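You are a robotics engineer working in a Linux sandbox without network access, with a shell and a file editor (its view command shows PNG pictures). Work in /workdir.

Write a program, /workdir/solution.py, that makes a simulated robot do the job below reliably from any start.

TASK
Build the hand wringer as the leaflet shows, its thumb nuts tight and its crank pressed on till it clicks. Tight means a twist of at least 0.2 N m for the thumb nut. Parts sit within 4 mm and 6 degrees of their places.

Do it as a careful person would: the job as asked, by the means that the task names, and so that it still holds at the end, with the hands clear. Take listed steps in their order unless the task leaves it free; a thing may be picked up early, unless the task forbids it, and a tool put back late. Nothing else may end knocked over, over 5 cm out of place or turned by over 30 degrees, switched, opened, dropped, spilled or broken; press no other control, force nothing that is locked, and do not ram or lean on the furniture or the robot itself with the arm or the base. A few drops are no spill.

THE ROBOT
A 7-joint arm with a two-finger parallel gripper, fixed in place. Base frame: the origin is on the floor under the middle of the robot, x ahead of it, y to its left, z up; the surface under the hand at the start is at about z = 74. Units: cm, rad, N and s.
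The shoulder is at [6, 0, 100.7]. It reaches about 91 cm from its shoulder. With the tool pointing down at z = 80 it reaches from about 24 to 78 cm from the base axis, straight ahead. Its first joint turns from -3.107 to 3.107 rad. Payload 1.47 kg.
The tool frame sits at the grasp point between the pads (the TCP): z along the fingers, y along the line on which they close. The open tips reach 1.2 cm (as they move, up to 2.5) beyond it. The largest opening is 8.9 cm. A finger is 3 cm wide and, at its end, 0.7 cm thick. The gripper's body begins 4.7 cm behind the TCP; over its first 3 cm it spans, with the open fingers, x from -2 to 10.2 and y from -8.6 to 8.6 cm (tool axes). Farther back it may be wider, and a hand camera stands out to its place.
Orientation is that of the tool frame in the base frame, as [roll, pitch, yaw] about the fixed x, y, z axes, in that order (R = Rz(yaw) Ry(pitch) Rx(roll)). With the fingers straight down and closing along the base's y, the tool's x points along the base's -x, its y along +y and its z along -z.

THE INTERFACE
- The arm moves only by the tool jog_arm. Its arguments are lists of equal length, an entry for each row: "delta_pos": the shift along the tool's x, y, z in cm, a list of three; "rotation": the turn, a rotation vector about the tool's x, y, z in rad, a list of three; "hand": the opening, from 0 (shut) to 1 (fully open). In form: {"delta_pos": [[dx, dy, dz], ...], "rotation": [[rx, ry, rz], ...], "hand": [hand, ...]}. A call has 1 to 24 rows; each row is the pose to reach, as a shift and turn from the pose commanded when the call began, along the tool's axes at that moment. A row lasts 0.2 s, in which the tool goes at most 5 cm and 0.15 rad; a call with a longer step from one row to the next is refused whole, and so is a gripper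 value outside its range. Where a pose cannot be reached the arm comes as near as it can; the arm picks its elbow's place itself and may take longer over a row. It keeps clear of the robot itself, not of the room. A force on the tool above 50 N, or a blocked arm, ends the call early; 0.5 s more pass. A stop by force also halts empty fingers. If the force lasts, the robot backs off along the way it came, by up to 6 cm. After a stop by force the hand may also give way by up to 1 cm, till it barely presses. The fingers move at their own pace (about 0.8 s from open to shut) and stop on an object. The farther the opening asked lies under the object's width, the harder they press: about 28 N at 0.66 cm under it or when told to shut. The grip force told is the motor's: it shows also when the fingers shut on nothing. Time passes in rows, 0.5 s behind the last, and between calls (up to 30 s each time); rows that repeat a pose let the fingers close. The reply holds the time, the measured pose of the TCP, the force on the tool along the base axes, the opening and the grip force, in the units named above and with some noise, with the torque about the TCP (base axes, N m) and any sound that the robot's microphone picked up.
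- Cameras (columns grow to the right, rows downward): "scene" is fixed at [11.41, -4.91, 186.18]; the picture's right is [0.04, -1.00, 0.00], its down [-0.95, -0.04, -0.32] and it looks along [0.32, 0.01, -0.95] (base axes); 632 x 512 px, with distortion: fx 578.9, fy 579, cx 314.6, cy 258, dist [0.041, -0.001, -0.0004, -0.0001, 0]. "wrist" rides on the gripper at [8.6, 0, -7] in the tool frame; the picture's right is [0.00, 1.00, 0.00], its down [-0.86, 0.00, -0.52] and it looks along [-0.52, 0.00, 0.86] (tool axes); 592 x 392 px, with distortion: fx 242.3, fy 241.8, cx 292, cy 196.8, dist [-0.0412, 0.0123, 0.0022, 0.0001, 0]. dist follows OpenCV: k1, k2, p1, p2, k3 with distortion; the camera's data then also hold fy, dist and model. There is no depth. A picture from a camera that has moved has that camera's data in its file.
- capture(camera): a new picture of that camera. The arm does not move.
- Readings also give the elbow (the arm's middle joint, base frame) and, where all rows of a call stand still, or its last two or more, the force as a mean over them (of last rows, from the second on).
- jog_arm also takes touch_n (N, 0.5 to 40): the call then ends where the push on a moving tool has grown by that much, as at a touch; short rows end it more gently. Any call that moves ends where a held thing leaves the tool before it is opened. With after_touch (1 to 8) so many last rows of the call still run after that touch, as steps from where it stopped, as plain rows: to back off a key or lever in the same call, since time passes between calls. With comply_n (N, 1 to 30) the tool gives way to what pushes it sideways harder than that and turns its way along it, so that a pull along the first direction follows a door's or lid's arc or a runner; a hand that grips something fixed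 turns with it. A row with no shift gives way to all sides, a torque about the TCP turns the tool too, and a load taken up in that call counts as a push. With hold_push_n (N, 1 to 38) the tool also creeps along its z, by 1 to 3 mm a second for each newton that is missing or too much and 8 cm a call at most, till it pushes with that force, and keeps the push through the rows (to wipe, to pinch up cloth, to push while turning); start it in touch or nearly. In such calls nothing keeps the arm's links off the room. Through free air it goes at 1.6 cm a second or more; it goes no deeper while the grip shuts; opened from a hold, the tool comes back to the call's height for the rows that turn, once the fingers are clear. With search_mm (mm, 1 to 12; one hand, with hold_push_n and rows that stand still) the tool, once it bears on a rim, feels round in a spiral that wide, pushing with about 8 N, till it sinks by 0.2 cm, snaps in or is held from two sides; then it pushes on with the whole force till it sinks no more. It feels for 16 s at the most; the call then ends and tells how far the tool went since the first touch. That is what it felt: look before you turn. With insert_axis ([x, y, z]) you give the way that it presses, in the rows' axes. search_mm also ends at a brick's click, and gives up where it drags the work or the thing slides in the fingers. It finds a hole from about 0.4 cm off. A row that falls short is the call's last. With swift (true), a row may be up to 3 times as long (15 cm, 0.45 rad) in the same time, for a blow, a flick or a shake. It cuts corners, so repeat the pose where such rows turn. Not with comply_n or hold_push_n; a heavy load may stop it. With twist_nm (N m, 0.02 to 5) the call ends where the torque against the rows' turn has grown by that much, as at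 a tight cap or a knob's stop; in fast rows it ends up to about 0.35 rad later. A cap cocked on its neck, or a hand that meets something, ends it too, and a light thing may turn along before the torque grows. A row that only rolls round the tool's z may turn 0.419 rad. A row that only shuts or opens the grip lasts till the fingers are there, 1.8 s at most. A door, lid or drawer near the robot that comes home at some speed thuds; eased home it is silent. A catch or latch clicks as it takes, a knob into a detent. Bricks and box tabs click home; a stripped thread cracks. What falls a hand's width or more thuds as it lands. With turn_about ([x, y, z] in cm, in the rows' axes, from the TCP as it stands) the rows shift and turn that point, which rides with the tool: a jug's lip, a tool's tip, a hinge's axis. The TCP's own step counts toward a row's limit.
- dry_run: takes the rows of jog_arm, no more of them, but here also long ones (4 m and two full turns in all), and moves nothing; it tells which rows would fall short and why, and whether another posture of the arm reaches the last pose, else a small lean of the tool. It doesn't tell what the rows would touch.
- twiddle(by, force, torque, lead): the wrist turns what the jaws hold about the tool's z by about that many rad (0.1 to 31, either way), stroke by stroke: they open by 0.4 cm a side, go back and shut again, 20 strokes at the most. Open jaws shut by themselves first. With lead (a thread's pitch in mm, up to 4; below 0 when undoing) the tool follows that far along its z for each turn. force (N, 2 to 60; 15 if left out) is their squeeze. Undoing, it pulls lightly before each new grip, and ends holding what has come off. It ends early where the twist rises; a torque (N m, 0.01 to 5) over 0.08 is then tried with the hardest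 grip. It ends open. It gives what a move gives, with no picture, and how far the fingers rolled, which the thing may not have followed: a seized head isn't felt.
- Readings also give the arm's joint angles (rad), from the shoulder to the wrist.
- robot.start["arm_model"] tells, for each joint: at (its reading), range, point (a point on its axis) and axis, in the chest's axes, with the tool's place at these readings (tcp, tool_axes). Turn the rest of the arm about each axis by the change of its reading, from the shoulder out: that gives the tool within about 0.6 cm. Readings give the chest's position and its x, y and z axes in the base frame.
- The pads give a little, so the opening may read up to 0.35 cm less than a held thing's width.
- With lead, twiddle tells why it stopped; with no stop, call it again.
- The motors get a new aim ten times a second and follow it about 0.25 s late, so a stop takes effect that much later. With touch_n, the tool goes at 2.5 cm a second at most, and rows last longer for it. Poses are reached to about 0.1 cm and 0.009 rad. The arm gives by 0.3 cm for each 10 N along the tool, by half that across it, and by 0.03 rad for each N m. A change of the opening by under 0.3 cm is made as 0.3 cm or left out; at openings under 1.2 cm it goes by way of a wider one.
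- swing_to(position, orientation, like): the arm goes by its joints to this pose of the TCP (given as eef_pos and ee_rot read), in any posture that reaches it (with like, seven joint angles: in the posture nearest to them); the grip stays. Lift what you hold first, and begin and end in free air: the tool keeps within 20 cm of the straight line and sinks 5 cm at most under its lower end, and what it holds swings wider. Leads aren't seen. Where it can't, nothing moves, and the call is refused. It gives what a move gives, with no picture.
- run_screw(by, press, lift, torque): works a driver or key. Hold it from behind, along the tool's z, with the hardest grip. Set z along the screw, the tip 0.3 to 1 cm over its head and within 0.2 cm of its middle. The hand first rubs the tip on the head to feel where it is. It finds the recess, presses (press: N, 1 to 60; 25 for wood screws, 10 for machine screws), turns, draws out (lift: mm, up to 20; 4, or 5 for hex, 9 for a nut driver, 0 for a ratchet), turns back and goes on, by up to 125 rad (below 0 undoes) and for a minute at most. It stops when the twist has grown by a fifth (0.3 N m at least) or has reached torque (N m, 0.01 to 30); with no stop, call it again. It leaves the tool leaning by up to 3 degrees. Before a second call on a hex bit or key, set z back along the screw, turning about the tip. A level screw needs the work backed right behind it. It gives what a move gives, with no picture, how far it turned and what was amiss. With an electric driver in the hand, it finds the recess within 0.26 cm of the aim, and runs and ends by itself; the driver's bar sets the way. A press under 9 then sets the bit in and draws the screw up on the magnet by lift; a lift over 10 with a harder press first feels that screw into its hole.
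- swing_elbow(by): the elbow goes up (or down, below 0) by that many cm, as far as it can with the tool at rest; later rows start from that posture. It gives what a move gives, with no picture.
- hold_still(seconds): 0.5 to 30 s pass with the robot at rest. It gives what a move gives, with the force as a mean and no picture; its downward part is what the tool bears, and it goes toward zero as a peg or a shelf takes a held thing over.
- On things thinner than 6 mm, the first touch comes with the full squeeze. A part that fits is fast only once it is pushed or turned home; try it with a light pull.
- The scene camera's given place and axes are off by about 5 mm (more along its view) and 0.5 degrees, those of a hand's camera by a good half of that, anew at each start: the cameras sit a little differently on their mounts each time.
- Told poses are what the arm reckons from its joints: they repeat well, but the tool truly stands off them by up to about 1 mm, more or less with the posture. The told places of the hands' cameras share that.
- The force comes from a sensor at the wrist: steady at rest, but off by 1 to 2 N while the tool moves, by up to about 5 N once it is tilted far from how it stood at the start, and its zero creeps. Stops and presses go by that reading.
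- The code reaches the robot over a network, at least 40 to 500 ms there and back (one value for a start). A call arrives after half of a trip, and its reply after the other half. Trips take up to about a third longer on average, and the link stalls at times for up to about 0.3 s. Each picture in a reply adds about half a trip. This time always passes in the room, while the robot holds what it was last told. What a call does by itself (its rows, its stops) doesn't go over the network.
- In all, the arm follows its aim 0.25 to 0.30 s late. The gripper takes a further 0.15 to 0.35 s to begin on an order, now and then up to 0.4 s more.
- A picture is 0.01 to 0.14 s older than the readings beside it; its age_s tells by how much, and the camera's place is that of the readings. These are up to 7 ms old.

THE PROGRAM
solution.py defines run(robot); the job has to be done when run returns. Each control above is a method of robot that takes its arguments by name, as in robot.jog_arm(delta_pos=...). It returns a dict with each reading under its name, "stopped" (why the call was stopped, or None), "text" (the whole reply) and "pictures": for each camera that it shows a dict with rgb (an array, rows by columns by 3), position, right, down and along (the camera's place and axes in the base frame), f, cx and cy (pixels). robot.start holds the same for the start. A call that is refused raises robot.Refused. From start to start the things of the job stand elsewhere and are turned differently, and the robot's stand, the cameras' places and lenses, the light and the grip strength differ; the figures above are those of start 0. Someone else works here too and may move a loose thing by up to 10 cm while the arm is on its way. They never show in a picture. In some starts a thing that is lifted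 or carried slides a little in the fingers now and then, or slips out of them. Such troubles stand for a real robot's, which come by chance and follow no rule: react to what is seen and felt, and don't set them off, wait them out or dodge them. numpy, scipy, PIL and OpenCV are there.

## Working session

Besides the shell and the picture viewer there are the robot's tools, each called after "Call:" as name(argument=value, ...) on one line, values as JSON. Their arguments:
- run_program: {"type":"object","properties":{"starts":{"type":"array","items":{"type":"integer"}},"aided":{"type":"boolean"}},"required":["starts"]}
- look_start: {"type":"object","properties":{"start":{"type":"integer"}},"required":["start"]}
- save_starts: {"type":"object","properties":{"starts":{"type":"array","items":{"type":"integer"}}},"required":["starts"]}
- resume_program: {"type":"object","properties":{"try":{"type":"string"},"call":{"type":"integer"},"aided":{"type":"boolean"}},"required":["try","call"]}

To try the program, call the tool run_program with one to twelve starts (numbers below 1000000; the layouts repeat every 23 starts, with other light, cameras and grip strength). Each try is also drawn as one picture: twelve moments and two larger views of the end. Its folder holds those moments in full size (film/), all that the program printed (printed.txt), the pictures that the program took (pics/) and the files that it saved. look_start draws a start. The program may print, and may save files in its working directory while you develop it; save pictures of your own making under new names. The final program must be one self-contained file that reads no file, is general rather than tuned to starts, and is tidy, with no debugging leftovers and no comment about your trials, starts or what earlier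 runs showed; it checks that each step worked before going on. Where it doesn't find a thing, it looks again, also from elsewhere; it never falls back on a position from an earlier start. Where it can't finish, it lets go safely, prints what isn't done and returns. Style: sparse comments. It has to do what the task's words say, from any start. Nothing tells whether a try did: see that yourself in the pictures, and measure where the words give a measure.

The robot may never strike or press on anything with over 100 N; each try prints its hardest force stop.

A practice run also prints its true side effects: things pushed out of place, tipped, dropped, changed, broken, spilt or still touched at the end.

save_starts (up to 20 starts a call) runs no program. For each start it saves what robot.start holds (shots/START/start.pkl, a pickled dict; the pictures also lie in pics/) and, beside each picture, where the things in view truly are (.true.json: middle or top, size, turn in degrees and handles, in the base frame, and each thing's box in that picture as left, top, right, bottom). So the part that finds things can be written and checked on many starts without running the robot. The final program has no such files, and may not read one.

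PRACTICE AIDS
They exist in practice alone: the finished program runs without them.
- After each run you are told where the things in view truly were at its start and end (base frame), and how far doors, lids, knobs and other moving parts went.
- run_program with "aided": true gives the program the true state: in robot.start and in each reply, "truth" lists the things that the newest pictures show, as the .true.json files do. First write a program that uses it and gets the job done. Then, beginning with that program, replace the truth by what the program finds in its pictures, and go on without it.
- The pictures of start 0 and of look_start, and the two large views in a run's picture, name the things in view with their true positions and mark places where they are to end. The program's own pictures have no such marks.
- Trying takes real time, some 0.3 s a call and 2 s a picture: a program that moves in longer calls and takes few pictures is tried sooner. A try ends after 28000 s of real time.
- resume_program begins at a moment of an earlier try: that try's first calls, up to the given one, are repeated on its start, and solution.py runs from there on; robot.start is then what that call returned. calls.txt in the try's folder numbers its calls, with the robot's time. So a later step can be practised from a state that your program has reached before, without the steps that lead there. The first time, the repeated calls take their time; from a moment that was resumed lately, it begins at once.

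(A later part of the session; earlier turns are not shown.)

```bash
cd /workdir; cat src/g_find.py src/h_world.py src/j_sight.py
```

```text
@functools.lru_cache(maxsize=None)
def postures(kind):
    """Each way of lying, with the span of yaws to try and its edges and face as seen from above."""
    found = []
    for rest in kind.rests + [ry(0.47)] * (kind is NUT):
        upright = kind.axis is not None and abs(rest[2, kind.axis]) > 0.9
        alike = upright or any(np.allclose(rest @ twin, rz(math.pi) @ rest) for twin in kind.twins)
        for R in [rest] if alike else [rest, rz(math.pi) @ rest]:
            model = Thing(kind, kind.resting(R, (0, 0), 0))
            points, tangents = kind.edges(apply(inv(model.T), 1000 * UP))
            X, tangents = apply(model.T, points), tangents @ R.T
            top = np.isinf(model.entry(X + 0.5 * UP, np.tile(UP, (len(X), 1)), 0.03)) | (kind is LEAFLET)
            top = np.flatnonzero(top & (np.abs(tangents[:, 2]) < 0.9))
            top = top[np.linspace(0, len(top) - 1, min(len(top), 48)).astype(int)]
            lo, hi = X[top].min(0), X[top].max(0)
            face = lo + (hi - lo) * np.random.default_rng(0).random((200, 3))
            face[:, 2] = 50
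            face[:, 2] -= model.entry(face, np.tile(-UP, (200, 1)), -0.1)
            found.append((R, 0.0 if upright else math.pi, X[top], np.arctan2(tangents[top, 1], tangents[top, 0]),
                          face[np.isfinite(face[:, 2])][:20]))
    return found


class Scan:
    """Pictures laid onto level planes over a patch of the table, to search by edges and colour."""

    def __init__(self, views, lo, hi, cell):
        self.views, self.lo, self.cell, self.layers = views, np.asarray(lo, float), cell, {}
        self.xy = np.dstack(np.meshgrid(np.arange(lo[0], hi[0], cell), np.arange(lo[1], hi[1], cell)))
        self.soft = [cv2.GaussianBlur(np.sqrt(v.rgb), (0, 0), 0.45 * cell * v.K[0, 0] / (v.eye[2] - TABLE))
                     for v in views]

    def layer(self, index):
        """Edge directions (as doubled angles) and colours at one height."""
        if index not in self.layers:
            X = np.dstack([self.xy, np.full(self.xy.shape[:2], TABLE + index * 0.3)])
            edges, colours, total = 0, 0, 1e-6
            for view, soft in zip(self.views, self.soft):
                Q = apply(inv(view.T), X).astype(np.float32)
                uv = view.pixels(Q).astype(np.float32)
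                weight = view.inside(uv) * (np.maximum(Q[..., 2], 0) / (Q * Q).sum(2) * 20) ** 2
                image = cv2.remap(soft, uv, None, cv2.INTER_LINEAR)
                gx, gy = (cv2.Scharr(image, cv2.CV_32F, *d, scale=1 / 16) for d in ((1, 0), (0, 1)))
                doubled = (gx * gx - gy * gy).sum(2) + 2j * (gx * gy).sum(2)
                edges = edges + weight * doubled / (np.abs(doubled) + 2.0)
                colours = colours + weight[..., None] * view.at(view.colours, uv)
                total = total + weight
            self.layers[index] = (ndimage.gaussian_filter((edges / total).astype(np.complex64), 0.7).ravel(),
                                  (colours / total[..., None]).astype(np.float16).reshape(-1, len(COLOURS)))
        return self.layers[index]

    def gather(self, cells, X, yaw, value):
        shifts = np.rint(X @ rz(yaw).T[:, :2] / self.cell).astype(int) @ [1, self.xy.shape[1]]
        heights = np.rint((X[:, 2] - TABLE) / 0.3).astype(int)
        return sum(value(h, heights == h, cells[:, None] + shifts[heights == h]) for h in np.unique(heights)) / len(X)

    def guesses(self, kind, level, allowed, most):
        """The likeliest poses of a kind lying at `level` in the allowed cells, with their merits."""
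        found = []
        if kind is SPRING:
            dark = (tint(self.layer(0)[1], kind) > 0.4) | ~self.layer(0)[1].any(1)
            allowed = allowed & ~ndimage.grey_opening(dark.reshape(allowed.shape), int(3.5 / self.cell))
        paint = functools.lru_cache(maxsize=None)(lambda h: tint(self.layer(h)[1], kind))
        for R, span, X, angles, face in postures(kind):
            X, face = X + level * UP, face + level * UP
            broad = ndimage.uniform_filter(paint(round((np.median(face[:, 2]) - TABLE) / 0.3)).reshape(allowed.shape),
                                           max(3, int(0.5 * kind.radius / self.cell)))
            cells = np.flatnonzero(allowed & (broad > 0.2))
            best, best_yaw = np.zeros(len(cells)), np.zeros(len(cells))
            for yaw in np.arange(0, span + 1e-6, min(0.2, 2 * self.cell / np.linalg.norm(X[:, :2], axis=1).max())):
                colour = self.gather(cells, face, yaw, lambda h, _, at: paint(h).take(at, mode="clip").sum(1))
                some = np.flatnonzero(colour > 0.3)
                spin = -np.exp(-2j * (angles + yaw)).astype(np.complex64)
                edge = self.gather(cells[some], X, yaw,
                                   lambda h, i, at: (self.layer(h)[0].take(at, mode="clip") @ spin[i]).real)
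                merit = edge * np.sqrt(colour[some])
                better = merit > best[some]
                best[some[better]], best_yaw[some[better]] = merit[better], yaw
            spots = self.xy.reshape(-1, 2)[cells]
            for _ in range(most):
                if len(cells) and best.max() > 0.06:
                    i = best.argmax()
                    found.append((best[i], kind.resting(rz(best_yaw[i]) @ R, spots[i], level)))
                    best[np.linalg.norm(spots - spots[i], axis=1) < 0.5 * kind.radius] = 0
        return found


def tip(opening):
    """How far the fingertips reach beyond the TCP."""
    return math.sqrt(5.47 ** 2 - (opening / 2 - 0.9) ** 2) - 2.96


@functools.lru_cache(maxsize=None)
def hand_balls(opening):
    """The gripper as balls [x, y, z, radius] in the tool's axes."""
    w, t, balls = opening / 2, tip(opening), []

    def grid(xs, ys, zs, radius):
        balls.extend((x, side * y, z, radius) for x in xs for y in ys for z in zs for side in (-1, 1))

    def link(a, b, radius):
        for f in (0.25, 0.5, 0.75, 1.0):
            grid((-0.6, 0.6), [a[0] + f * (b[0] - a[0])], [a[1] + f * (b[1] - a[1])], radius)

    grid(np.linspace(-1.5, 1.5, 7), (w, w + 0.7), [t], 0.0)
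    grid(np.linspace(-1.15, 1.15, 5), [w + 0.35], t - np.linspace(0.35, 3.55, 6), 0.35)
    grid((-0.35, 0.35), [w + 1.0], t - np.linspace(1.35, 3.9, 4), 0.5)
    knuckle, bulge = (w + 1.0, t - 4.5), (min(w + 4.2, 7.8), t - 7.2)
    grid((-0.65, 0.65), [knuckle[0]], [knuckle[1]], 0.65)
    link(knuckle, (2.0, -7.4), 0.7)
    link(knuckle, bulge, 0.8)
    link(bulge, (3.5, -9.0), 0.8)
    grid((-1.2, -0.05, 1.1, 2.2), np.linspace(0.5, 4.3, 5), [-5.5], 0.8)
    grid((-0.9, 0.5, 1.9), np.linspace(0.7, 4.0, 3), [-7.0], 1.1)
    grid((-1.7, 1.7), (1.0, 3.1), (-10.0, -12.5, -15.0), 2.1)
    grid([-4.1], [0.9], (-9.4, -10.6), 1.3)
    for x, z in ((-2.8, -6.6), (-3.9, -7.6), (-5.0, -8.6)):
        grid([x], (0.55, 1.6), [z], 0.7)
    grid([9.3], [0.6], [-7.9], 1.9)
    link((0.5, -12.0), (0.5, -22.0), 4.2)
    balls.extend((x, 0.0, z, 1.5) for x, z in ((5.0, -11.5), (7.3, -10.0)))
    return np.array(balls)


class World:
    """What stands on the table as last seen, the steps still to do, and the kinds that were lost near the bed."""

    def __init__(self):
        self.things, self.todo, self.fallen = [], list(STEPS), set()

    def of(self, kind):
        return [t for t in self.things if t.kind is kind]

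    def loose(self):
        return [t for t in self.things if t.kind in PARTS and t.seat is None]

    def fitted(self, kind):
        return [t for t in self.of(kind) if t.seat is not None]

    def wanted(self, kinds):
        return [kind for kind in kinds if len(self.fitted(kind)) < kind.count]

    def tick(self):
        """Ticks off a step; what was taken for more parts than there are is forgotten."""
        self.todo.pop(0)
        self.things = [t for t in self.things if t not in self.loose() or self.wanted([t.kind])]

    def levels(self, kind, xy):
        """The heights at which a kind may lie, each with the cells where it may."""
        boards = [t for t in self.things if t.kind in BOARDS]
        if kind not in PARTS:
            return [(TABLE, True)]
        slack = min(2.0, 0.4 * kind.radius)
        on_bed = [(TABLE + BED_TOP, bed.beyond(xy) < 0) for bed in self.of(BED) if kind in self.fallen]
        if len(boards) < len(BOARDS):
            return [(TABLE, True), (TABLE + BOARD, True)] + on_bed
        out = np.min([b.beyond(xy) for b in boards], axis=0)
        return [(TABLE, out > -slack), (TABLE + BOARD, out < slack)] + on_bed

    @staticmethod
    def propped(thing, others):
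        """Whether a tilted thing stands on something and leans on something."""
        X = apply(thing.T, thing.kind.skin)
        low = X[:, 2].min()
        X = X[X[:, 2] > low + 0.35]
        return low > TABLE - 0.25 and any(o.distance(X).min() < 0.2 for o in others)

    def settle(self, thing, views, others, close):
        """Fits a guess to the pictures: level first, then free to tilt if that suits clearly better."""
        kind, (x, y, _, _, _, spin) = thing.kind, np.eye(6)
        upright = kind.axis is not None and abs(thing.T[2, kind.axis]) > 0.9
        for half, n in [(1.6, 13), (0.5, 9)] if kind.radius > 8 else [(0.45, 9)]:
            spans = [(x, half, n), (y, half, n)] + [(spin, min(0.25, half / kind.radius), n)] * (not upright)
            leap(thing, views, others, lattice(*spans), 5 + 8 * half + 6 * close, 0.5 + half)
        refine(thing, views, others, firmness(1.0, 1e-4 if kind is BED else 0.002, 0.05, 0.2), (2, 1.5, 1.5))
        if not judge(thing, views, others):
            return False
        if close and kind in PARTS and thing.score > 0.15 and not (kind is SPRING and upright):
            free = Thing(kind, thing.T)
            refine(free, views, others, firmness(1.0, 0.3, 0.5, 0.2), (7, 6, 5, 4, 3, 3, 2, 2, 1.5))
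            if self.propped(free, others) and judge(free, views, others) and free.score > thing.score + 0.05:
                thing.T, thing.score, thing.evidence = free.T, free.score, free.evidence
        return True

    def reconsider(self, thing, views):
        """Tries a thing leaning, and a poorly fitted one lying in every way; keeps what suits much better."""
        kind, R, others = thing.kind, thing.T[:3, :3], [t for t in self.things if t is not thing]
        low = apply(thing.T, kind.hull)[:, 2].min()
        levels = [level for level in (TABLE, TABLE + BOARD, TABLE + BED_TOP) if low - 1.5 < level < low + 0.5]
        turns = [turn(axis * angle) @ R for axis in R.T if abs(axis[2]) < 0.5 for angle in (0.12, -0.12, 0.28, -0.28)]
        leaning, best, (x, y) = len(turns), thing, np.eye(6)[:2]
        if judge(thing, views, others) and thing.score < 0.42:
            turns += [rz(yaw) @ rest for rest, span, *_ in postures(kind) for yaw in np.arange(0, span + 1e-6, 0.35)]
        for (i, axes), level in itertools.product(enumerate(turns), levels):
            guess = Thing(kind, kind.resting(axes, thing.middle, level))
            if i >= leaning:
                leap(guess, views, others, lattice((x, 0.8, 13), (y, 0.8, 13)), 14)
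            refine(guess, views, others, firmness(1.0, 0.3, 0.5, 0.2), (7, 5, 4, 3, 2, 1.5))
            if judge(guess, views, others) and guess.score > max(best.score, thing.score + 0.12):
                best = guess
        thing.T, thing.score = best.T, best.score

    def caught(self, kind):
        """Guesses for a lost part that has come down at a free seat, or stuck on the rods over it."""
        for seat in [seat for k, seat in self.todo if k is kind and kind in self.fallen]:
            top = ROD_TOP - seat[2, 3] if kind in THREADED + [NUT] else 0.5
            for height in np.linspace(0, top, int(top / 0.8) + 2):
                yield Thing(kind, moved(self.of(BED)[0].T @ seat, height * UP))

    def guess(self, views, kinds, centre, radius, close, firm):
        """The likeliest things of these kinds within `radius` of `centre`, sought patch by patch."""
        margin, eyes = max(k.radius for k in kinds), np.array([v.eye for v in views])
        cell = 0.5 if margin > 8 else 0.2 if close else 0.25
        span = 150 if kinds == [LEAFLET] else eyes[:, 2].max() - TABLE + 5
        lo = np.maximum(centre - radius, eyes.min(0) - span)[:2]
        hi = np.minimum(centre + radius, eyes.max(0) + span)[:2]
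        borders = [np.linspace(a, b, int(max(0.0, b - a) / (200 * cell)) + 2) for a, b in zip(lo, hi)]
        found = collections.defaultdict(list)
        for patch in itertools.product(*(zip(b, b[1:]) for b in borders)):
            a, b = np.transpose(patch)
            scan = Scan(views, a - margin, np.maximum(a, b) + margin, cell)
            area = (np.linalg.norm(scan.xy - centre[:2], axis=2) < radius) & (np.linalg.norm(scan.xy, axis=2) > 20)
            area &= ((scan.xy >= a) & (scan.xy < b)).all(2)
            for kind in kinds if area.any() else ():
                for level, cells in self.levels(kind, scan.xy):
                    found[kind] += scan.guesses(kind, level, area & cells, kind.count + 2)
        for kind in kinds:
            yield from (g for g in self.caught(kind) if np.linalg.norm((g.middle - centre)[:2]) < radius)
            guesses = (Thing(kind, T) for _, T in sorted(found[kind], key=lambda g: -g[0]))
            guesses = (g for g in guesses if not any(g.clashes(t) for t in firm if t.kind not in BOARDS)
                       and (kind is not LEAFLET or g.T[:2, 0] @ unit(g.middle[:2]) > 0.7))
            yield from itertools.islice(guesses, 4 + (3 if close else 5) * kind.count)

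    def detect(self, views, kinds, centre, radius, close=False):
        """Looks afresh for things of these kinds within `radius` of `centre`."""
        def fit(thing):
            return self.settle(thing, views, firm + [o for o in old if not o.clashes(thing)], close)

        old = [t for t in self.things if t.kind in kinds and t.seat is None
               and np.linalg.norm((t.middle - centre)[:2]) < radius]
        firm = [t for t in self.things if t not in old]
        again = [Thing(t.kind, t.T) for t in old]
        in_view = [fit(t) for t in again]
        found = list(itertools.compress(again, in_view))
        found += filter(fit, list(self.guess(views, kinds, centre, radius, close, firm)))
        found += filter(fit, [Thing(t.kind, t.T @ t.kind.lookalike) for t in found
                              if t.score > 0.25 and t.kind.lookalike is not None])
        self.things = firm + [t for t, seen in zip(old, in_view) if not seen]
        for thing in sorted(found, key=lambda t: -t.evidence * (1.1 if t.T[2, 2] > 0.9 else 1)):
            spare = len(self.of(thing.kind)) - thing.kind.count
            if spare >= 0 and thing.kind is PEDESTAL and thing.middle[2] > TABLE and any(
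                    bed.beyond(thing.middle[:2]) < 0 for bed in self.of(BED)):
                needed = 1.0
            elif close:
                needed = 0.45 if spare >= 0 and not any(thing.clashes(t) for t in old) else 0.3
            else:
                needed = 0.25 if spare < (2 if thing.kind.count > 2 else 0) else 1.0
            if thing.score > needed and not any(thing.clashes(t) for t in self.things
                                                if (t.kind in BOARDS) == (thing.kind in BOARDS)):
                self.things.append(thing)

    def clearance(self, balls, skip=(), enough=5.0):
        X = balls[:, :3]
        best = min(enough, (X[:, 2] - balls[:, 3]).min() - TABLE)
        lo, hi = (X - balls[:, 3:]).min(0), (X + balls[:, 3:]).max(0)
        for thing in self.things:
            kind = thing.kind
            if thing not in skip and np.maximum(lo - thing.middle, thing.middle - hi).max() < kind.radius + enough:
                local, radii = apply(inv(thing.T), X), balls[:, 3] + kind.berth
                gap = np.maximum(np.abs(local - kind.middle) - np.ptp(kind.hull, axis=0) / 2, 0)
                near = np.linalg.norm(gap, axis=1) - radii < max(best, 0.01)
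                if near.any():
                    best = min(best, (kind.distance(local[near]) - radii[near]).min())
        return best

    def headroom(self, balls):
        """The gap over anything that may have been pushed into the way unseen."""
        floor = TABLE + 4
        for bed in self.of(BED):
            floor = np.where(bed.beyond(balls[:, :2]) - balls[:, 3] < 7, TABLE + ROD_TOP - 1, floor)
        return (balls[:, 2] - balls[:, 3] - floor).min()

    def move_bed(self, T):
        bed = self.of(BED)[0]
        bed.T = T
        for thing in self.things:
            if thing.seat is not None:
                thing.T = T @ thing.seat


def placed(T, balls):
    return np.c_[apply(T, balls[:, :3]), balls[:, 3]]


def specks(points):
    return np.c_[points, np.zeros(len(points))]


def eye_pose(target, yaw, tilt, distance):
    """The tool pose that shows `target` from `distance`, the camera facing `yaw` and tilted up by `tilt`."""
    R = downward(yaw, tilt - CAMERA_TILT)
    ray = flat(yaw) * math.sin(tilt - 0.1) - UP * math.cos(tilt - 0.1)
    return pose(np.asarray(target) - distance * ray - R @ CAMERA, R)


def fits(T, seat, angle=0.1):
    return all(np.less(apart(T, seat), (0.33, angle)))


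class Sight:
    """Takes pictures with the hand's camera and keeps the world up to date."""

    def __init__(self, robot, arm, world):
        self.robot, self.arm, self.world = robot, arm, world
        self.mount, self.tone, self.searches = np.eye(4), None, 0
        self.recent, self.likenesses, self.grasp = [], [], None
        self.shift = np.array(robot.start["pictures"]["wrist"]["position"]) - apply(arm.T, CAMERA)
        scene = robot.start["pictures"]["scene"]
        eye, along = np.array(scene["position"]), np.array(scene["along"])
        self.centre = eye + along * (TABLE - eye[2]) / along[2]

    def snap(self):
        view = View(self.robot.capture(camera="wrist")["pictures"]["wrist"], self.mount, self.shift)
        view.hide_hand(self.arm.width)
        if self.tone is not None:
            view.colours = colour_maps(view.rgb, self.tone)
        if self.arm.load:
            self.arm.load.T = view.tool @ inv(self.arm.grasp)
        return view

    def outward(self, point):
        return heading(point - self.arm.kin.shoulder)

    def visit(self, poses, most=99):
        """Pictures from those of the poses that the arm can get to."""
        views = []
        for T in poses:
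            if len(views) < most and self.arm.can_stand(T) and self.arm.get_to(T):
                views.append(self.snap())
        return views

    def sweep(self, radius, height, degrees):
        angles = self.outward(self.centre) + np.radians(degrees)
        if wrap(self.outward(self.arm.T[:3, 3]) - angles.mean()) > 0:
            angles = angles[::-1]
        foot = np.r_[self.arm.kin.shoulder[:2], TABLE]
        return self.visit(eye_pose(foot + flat(a) * radius, a + math.pi, 0.0, height) for a in angles)

    def survey(self):
        """Calibrates the hand's camera and finds everything on the table."""
        world = self.world
        self.arm.grip(OPEN)
        views = self.sweep(53, 40, (-48, -24, 0, 24, 48))
        if len(views) < 3:
            raise Trouble("the table cannot be looked over")
        hand_view = copy.copy(views[0])
        hand_view.rgb = np.sort([v.rgb for v in views], axis=0)[-2]
        hand_view.free = np.ones_like(hand_view.free)
        place_camera(hand_view)
        calibrate(hand_view, [], [], [], (3, 2, 1.5))
        self.tone = table_tone(views)
        for view in views:
            view.hide_hand(OPEN)
            view.colours = colour_maps(view.rgb, self.tone)
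        world.detect(views, [BED] + BOARDS, self.centre, 70)
        while not world.of(BED):
            self.search(BED)
        self.centre[:2] = np.mean([t.middle[:2] for t in world.things], axis=0)
        self.find_leaflet(views)
        bed = world.of(BED)[0]
        facing = self.outward(bed.middle) + math.pi
        near = self.visit(eye_pose(bed.T[:3, 3] + 6 * UP, facing + a, 0.35, 31) for a in (-1.9, 0, 1.9))
        calibrate(hand_view, [bed], views + near, world.things, (4, 3, 2, 2, 1.5, 1.5))
        for kinds in (LONG, SHORT):
            world.detect(views, kinds, self.centre, 70)

    def find_leaflet(self, views):
        """Finds the leaflet behind the work, from high above or else with the scene camera."""
        behind = self.centre + 30 * flat(self.outward(self.centre))
        self.world.detect(views + self.sweep(68, 54, (-10, 10)), [LEAFLET], behind, 25)
        if not self.world.of(LEAFLET):
            view = View(self.robot.capture(camera="scene")["pictures"]["scene"], np.eye(4), 0)
            view.colours = colour_maps(view.rgb, table_tone([view]))
            self.world.detect([view], [LEAFLET], behind, 40)

    def company(self, kind):
        """The kinds that are sought along with this one, since one may have pushed another aside."""
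        return self.world.wanted(next(group for group in (LONG, SHORT, [BED] + BOARDS) if kind in group))

    def search(self, kind):
        """Looks over the whole table again, from other places each time."""
        self.searches += 1
        if self.searches > 8:
            raise Failure(f"the {kind.name} is nowhere to be seen")
        radius, height = ((45, 33), (62, 33), (53, 40), (38, 35))[(self.searches - 1) % 4]
        views = self.sweep(radius, height, np.arange(-60, 61, 20) + (7, -7, 0)[self.searches % 3])
        if views:
            self.world.detect(views, self.company(kind), self.centre, 85)

    def viewpoints(self, thing, distance):
        """Tool poses round a thing, those first from which most of it shows."""
        X = apply(thing.T, thing.kind.marrow[:40])
        others = [t for t in self.world.things if t is not thing and t is not self.arm.load]
        options = []
        for rank, (turned, tilt) in enumerate(((0.7, 0.45), (-0.7, 0.45), (1.3, 0.35), (-1.3, 0.35), (0.0, 0.35),
                                               (0.0, 0.0), (0.9, -0.15), (-0.9, -0.15), (0.0, -0.3), (0.0, -0.55))):
            T = eye_pose(thing.middle, self.outward(thing.middle) + math.pi + turned, tilt, distance)
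            hidden = np.any([t.entry(X, apply(T, CAMERA) - X) < 1 for t in others], axis=0).mean()
            options.append((0.05 * rank + hidden, T))
        return [T for _, T in sorted(options, key=lambda option: option[0])]

    def close_views(self, thing):
        distance = 21 + 0.6 * max(0.0, thing.kind.radius - 5)
        self.recent = self.visit(self.viewpoints(thing, distance) + self.viewpoints(thing, distance + 9), 2)
        return self.recent

    def look(self, thing):
        """Looks closely at a loose thing and its neighbours; gives it as it lies now, or None."""
        world, kind = self.world, thing.kind
        views = self.close_views(thing)
        near = {t.kind for t in world.loose() if t.distance(thing.middle[None])[0] < 10 + kind.radius}
        for group, radius in ((LONG, 13), (SHORT, 8 + 0.5 * kind.radius)):
            kinds = [k for k in group if k in near or k is kind or len(world.of(k)) < k.count]
            if kinds and views:
                world.detect(views, kinds, thing.middle, radius, close=True)
        if thing in world.things:
            world.things.remove(thing)
        thing = self.nearest(kind, thing.middle, 4.0)
        if thing and views and kind.radius < 8:
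            world.reconsider(thing, views)
        return thing

    def nearest(self, kind, point, within):
        found = [(np.linalg.norm((t.middle - point)[:2]), t) for t in self.world.loose() if t.kind is kind]
        return min((f for f in found if f[0] < within), key=lambda f: f[0], default=(0, None))[1]

    def look_around(self, kind, point):
        """Looks for a part that has gone from near `point`."""
        foot = np.r_[point[:2], TABLE]
        options = ((0.8, 0.3), (-0.8, 0.3), (0.0, 0.0), (0.0, -0.35), (0.8, -0.2), (-0.8, -0.2))
        views = self.visit((eye_pose(foot, self.outward(foot) + math.pi + a, tilt, 34) for a, tilt in options), 3)
        if views:
            self.world.detect(views, self.company(kind), foot, 22)

    def refit(self, thing, views, firm, higher=0.0):
        """A copy of the thing, fitted to the pictures and scored; None if too little of it is in view."""
        others = [t for t in self.world.things if t is not thing]
        guess = Thing(thing.kind, moved(thing.T, higher * UP))
        refine(guess, views, others, firm, (4, 3, 2, 1.5, 1.5))
        return guess if judge(guess, views, others) else None

    def confirm(self, thing):
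        """Fits a part to one more picture; False if it is not where it was seen."""
        view, firm = self.snap(), firmness(0.1, 0.01, spin=0.03)
        now = self.refit(thing, [view], firm)
        if now and now.score < 0.2:
            return False
        thing.T = (self.refit(thing, self.recent + [view], firm) or thing).T
        return True

    def check_seat(self, thing):
        """A part that was just let go, as the pictures show it; None if it is not to be seen there."""
        for look in (lambda: [self.snap()], lambda: self.close_views(thing)):
            views, seen = look(), None
            self.track_bed(views)
            for higher in (0.0, 0.6, 1.2):
                guess = self.refit(thing, views, firmness(0.15, 0.05, 0.25), higher)
                if guess and guess.score > (seen.score + 0.05 if seen else 0.2):
                    seen = guess
                if seen and fits(seen.T, thing.T):
                    return seen
        return seen

    def memorise(self):
        """Fits the gripped part to a picture and learns the edges that it shows."""
        view, load = self.snap(), self.arm.load
        refine(load, [view], [], slackness(view.tool, 0.06, 0.06, 0.02), (3, 2, 1.5))
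        self.grasp = self.arm.grasp = inv(load.T) @ view.tool
        self.likenesses = [(kind, share / (edges_met(view, Thing(kind, load.T)) + 3))
                           for kind, share in ((likeness(view, load, self.world.things), 0.7), (load.kind, 0.3))]

    def check_load(self, view):
        """Measures how the held part has slid in the fingers; False if that cannot be made out."""
        load, (x, y, z) = self.arm.load, view.tool[:3, :3].T
        load.T = view.tool @ inv(self.grasp)
        pads, angle = apply(view.tool, (0, 0, 1.5)), min(0.4, 1.5 / load.kind.radius)
        pivot = np.r_[np.cross(y, load.middle - pads), y]
        aside, deeper, fall = (np.r_[d, 0, 0, 0] for d in (x, z, unit(y * y[2] - UP)))
        fine = lattice((aside, 0.2, 13), (deeper, 0.2, 13), (pivot, angle / 4, 13))
        guesses = []
        for spans in ((), ((pivot, angle, 41), (fall, 0.15, 5)), ((fall, 1.0, 41), (pivot, angle / 3, 13)),
                      ((aside, 0.4, 11), (deeper, 0.4, 11), (pivot, angle / 2, 15)),
                      ((aside, 1.0, 17), (deeper, 1.0, 17), (pivot, angle, 13))):
            guess = Thing(self.likenesses[0][0], load.T)
            if spans:
                leap(guess, [view], [], lattice(*spans), 34)
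                leap(guess, [view], [], fine, 8, 0.75)
            refine(guess, [view], [], slackness(view.tool, 0.1, 0.2, 0.03), (3, 2, 1.5, 1.5))
            guess.score = sum(weight * edges_met(view, Thing(kind, guess.T)) for kind, weight in self.likenesses)
            slide = np.linalg.norm(apply(guess.T @ inv(load.T), pads) - pads)
            guess.evidence = guess.score - 0.08 * slide - 0.6 * apart(guess.T, load.T)[1] - 0.05 * bool(spans)
            guesses.append(guess)
        best = max(guesses, key=lambda guess: guess.evidence)
        load.score = best.score
        if best.score < 0.33:
            return False
        load.T, self.arm.grasp = best.T, inv(best.T) @ view.tool
        if best is not guesses[0]:
            self.grasp = self.arm.grasp
        return True

    def track_bed(self, views):
        """Fits the bed to new pictures; False if they do not show it where it was."""
        seen = self.refit(self.world.of(BED)[0], views, firmness(0.04, 1e-4, 0.04, 0.002))
        if not seen or seen.score < 0.25:
            return False
        self.world.move_bed(seen.T)
        return True

    def find_bed(self):
        """Finds the bed again, with what is built on it, looking past the held part."""
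        world, here = self.world, self.arm.aim
        if any(self.track_bed(self.visit([moved(here, here[:3, 1] * side + 5 * UP)])) for side in (12, -12)):
            return
        bed = world.of(BED)[0]
        foot = bed.T[:3, 3]
        poses = ((eye_pose(foot, self.outward(foot) + math.pi + a, 0.2, 40), side) for a, side in
                 ((-1.0, 16), (-1.0, -16), (1.0, 16), (1.0, -16), (0.0, 16), (0.0, -16)))
        views = self.visit((T @ pose((0, side, 0)) for T, side in poses), 4)
        built = [t for t in world.things if t.seat is not None]
        rest = [t for t in world.things if t is not bed and t not in built and t is not self.arm.load]
        best = Thing(BED, bed.T)
        for guess in [best] + list(world.guess(views, [BED], foot, 16, False, [])):
            if guess.T[:3, 0] @ bed.T[:3, 0] < 0:
                guess.T = guess.T @ pose(R=rz(math.pi))
            for _ in range(2):
                world.settle(guess, views, rest + [Thing(t.kind, guess.T @ t.seat) for t in built], False)
            best = max(best, guess, key=lambda t: t.evidence)
        if best.score < 0.25:
            raise Trouble("the bed is not to be seen")
        # These far views are less exact than the close ones before, and count only if the bed has clearly moved.
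        if any(np.greater(apart(best.T, bed.T), (0.45, 0.025))):
            world.move_bed(moved(best.T, UP * (bed.T - best.T)[2, 3]))
```

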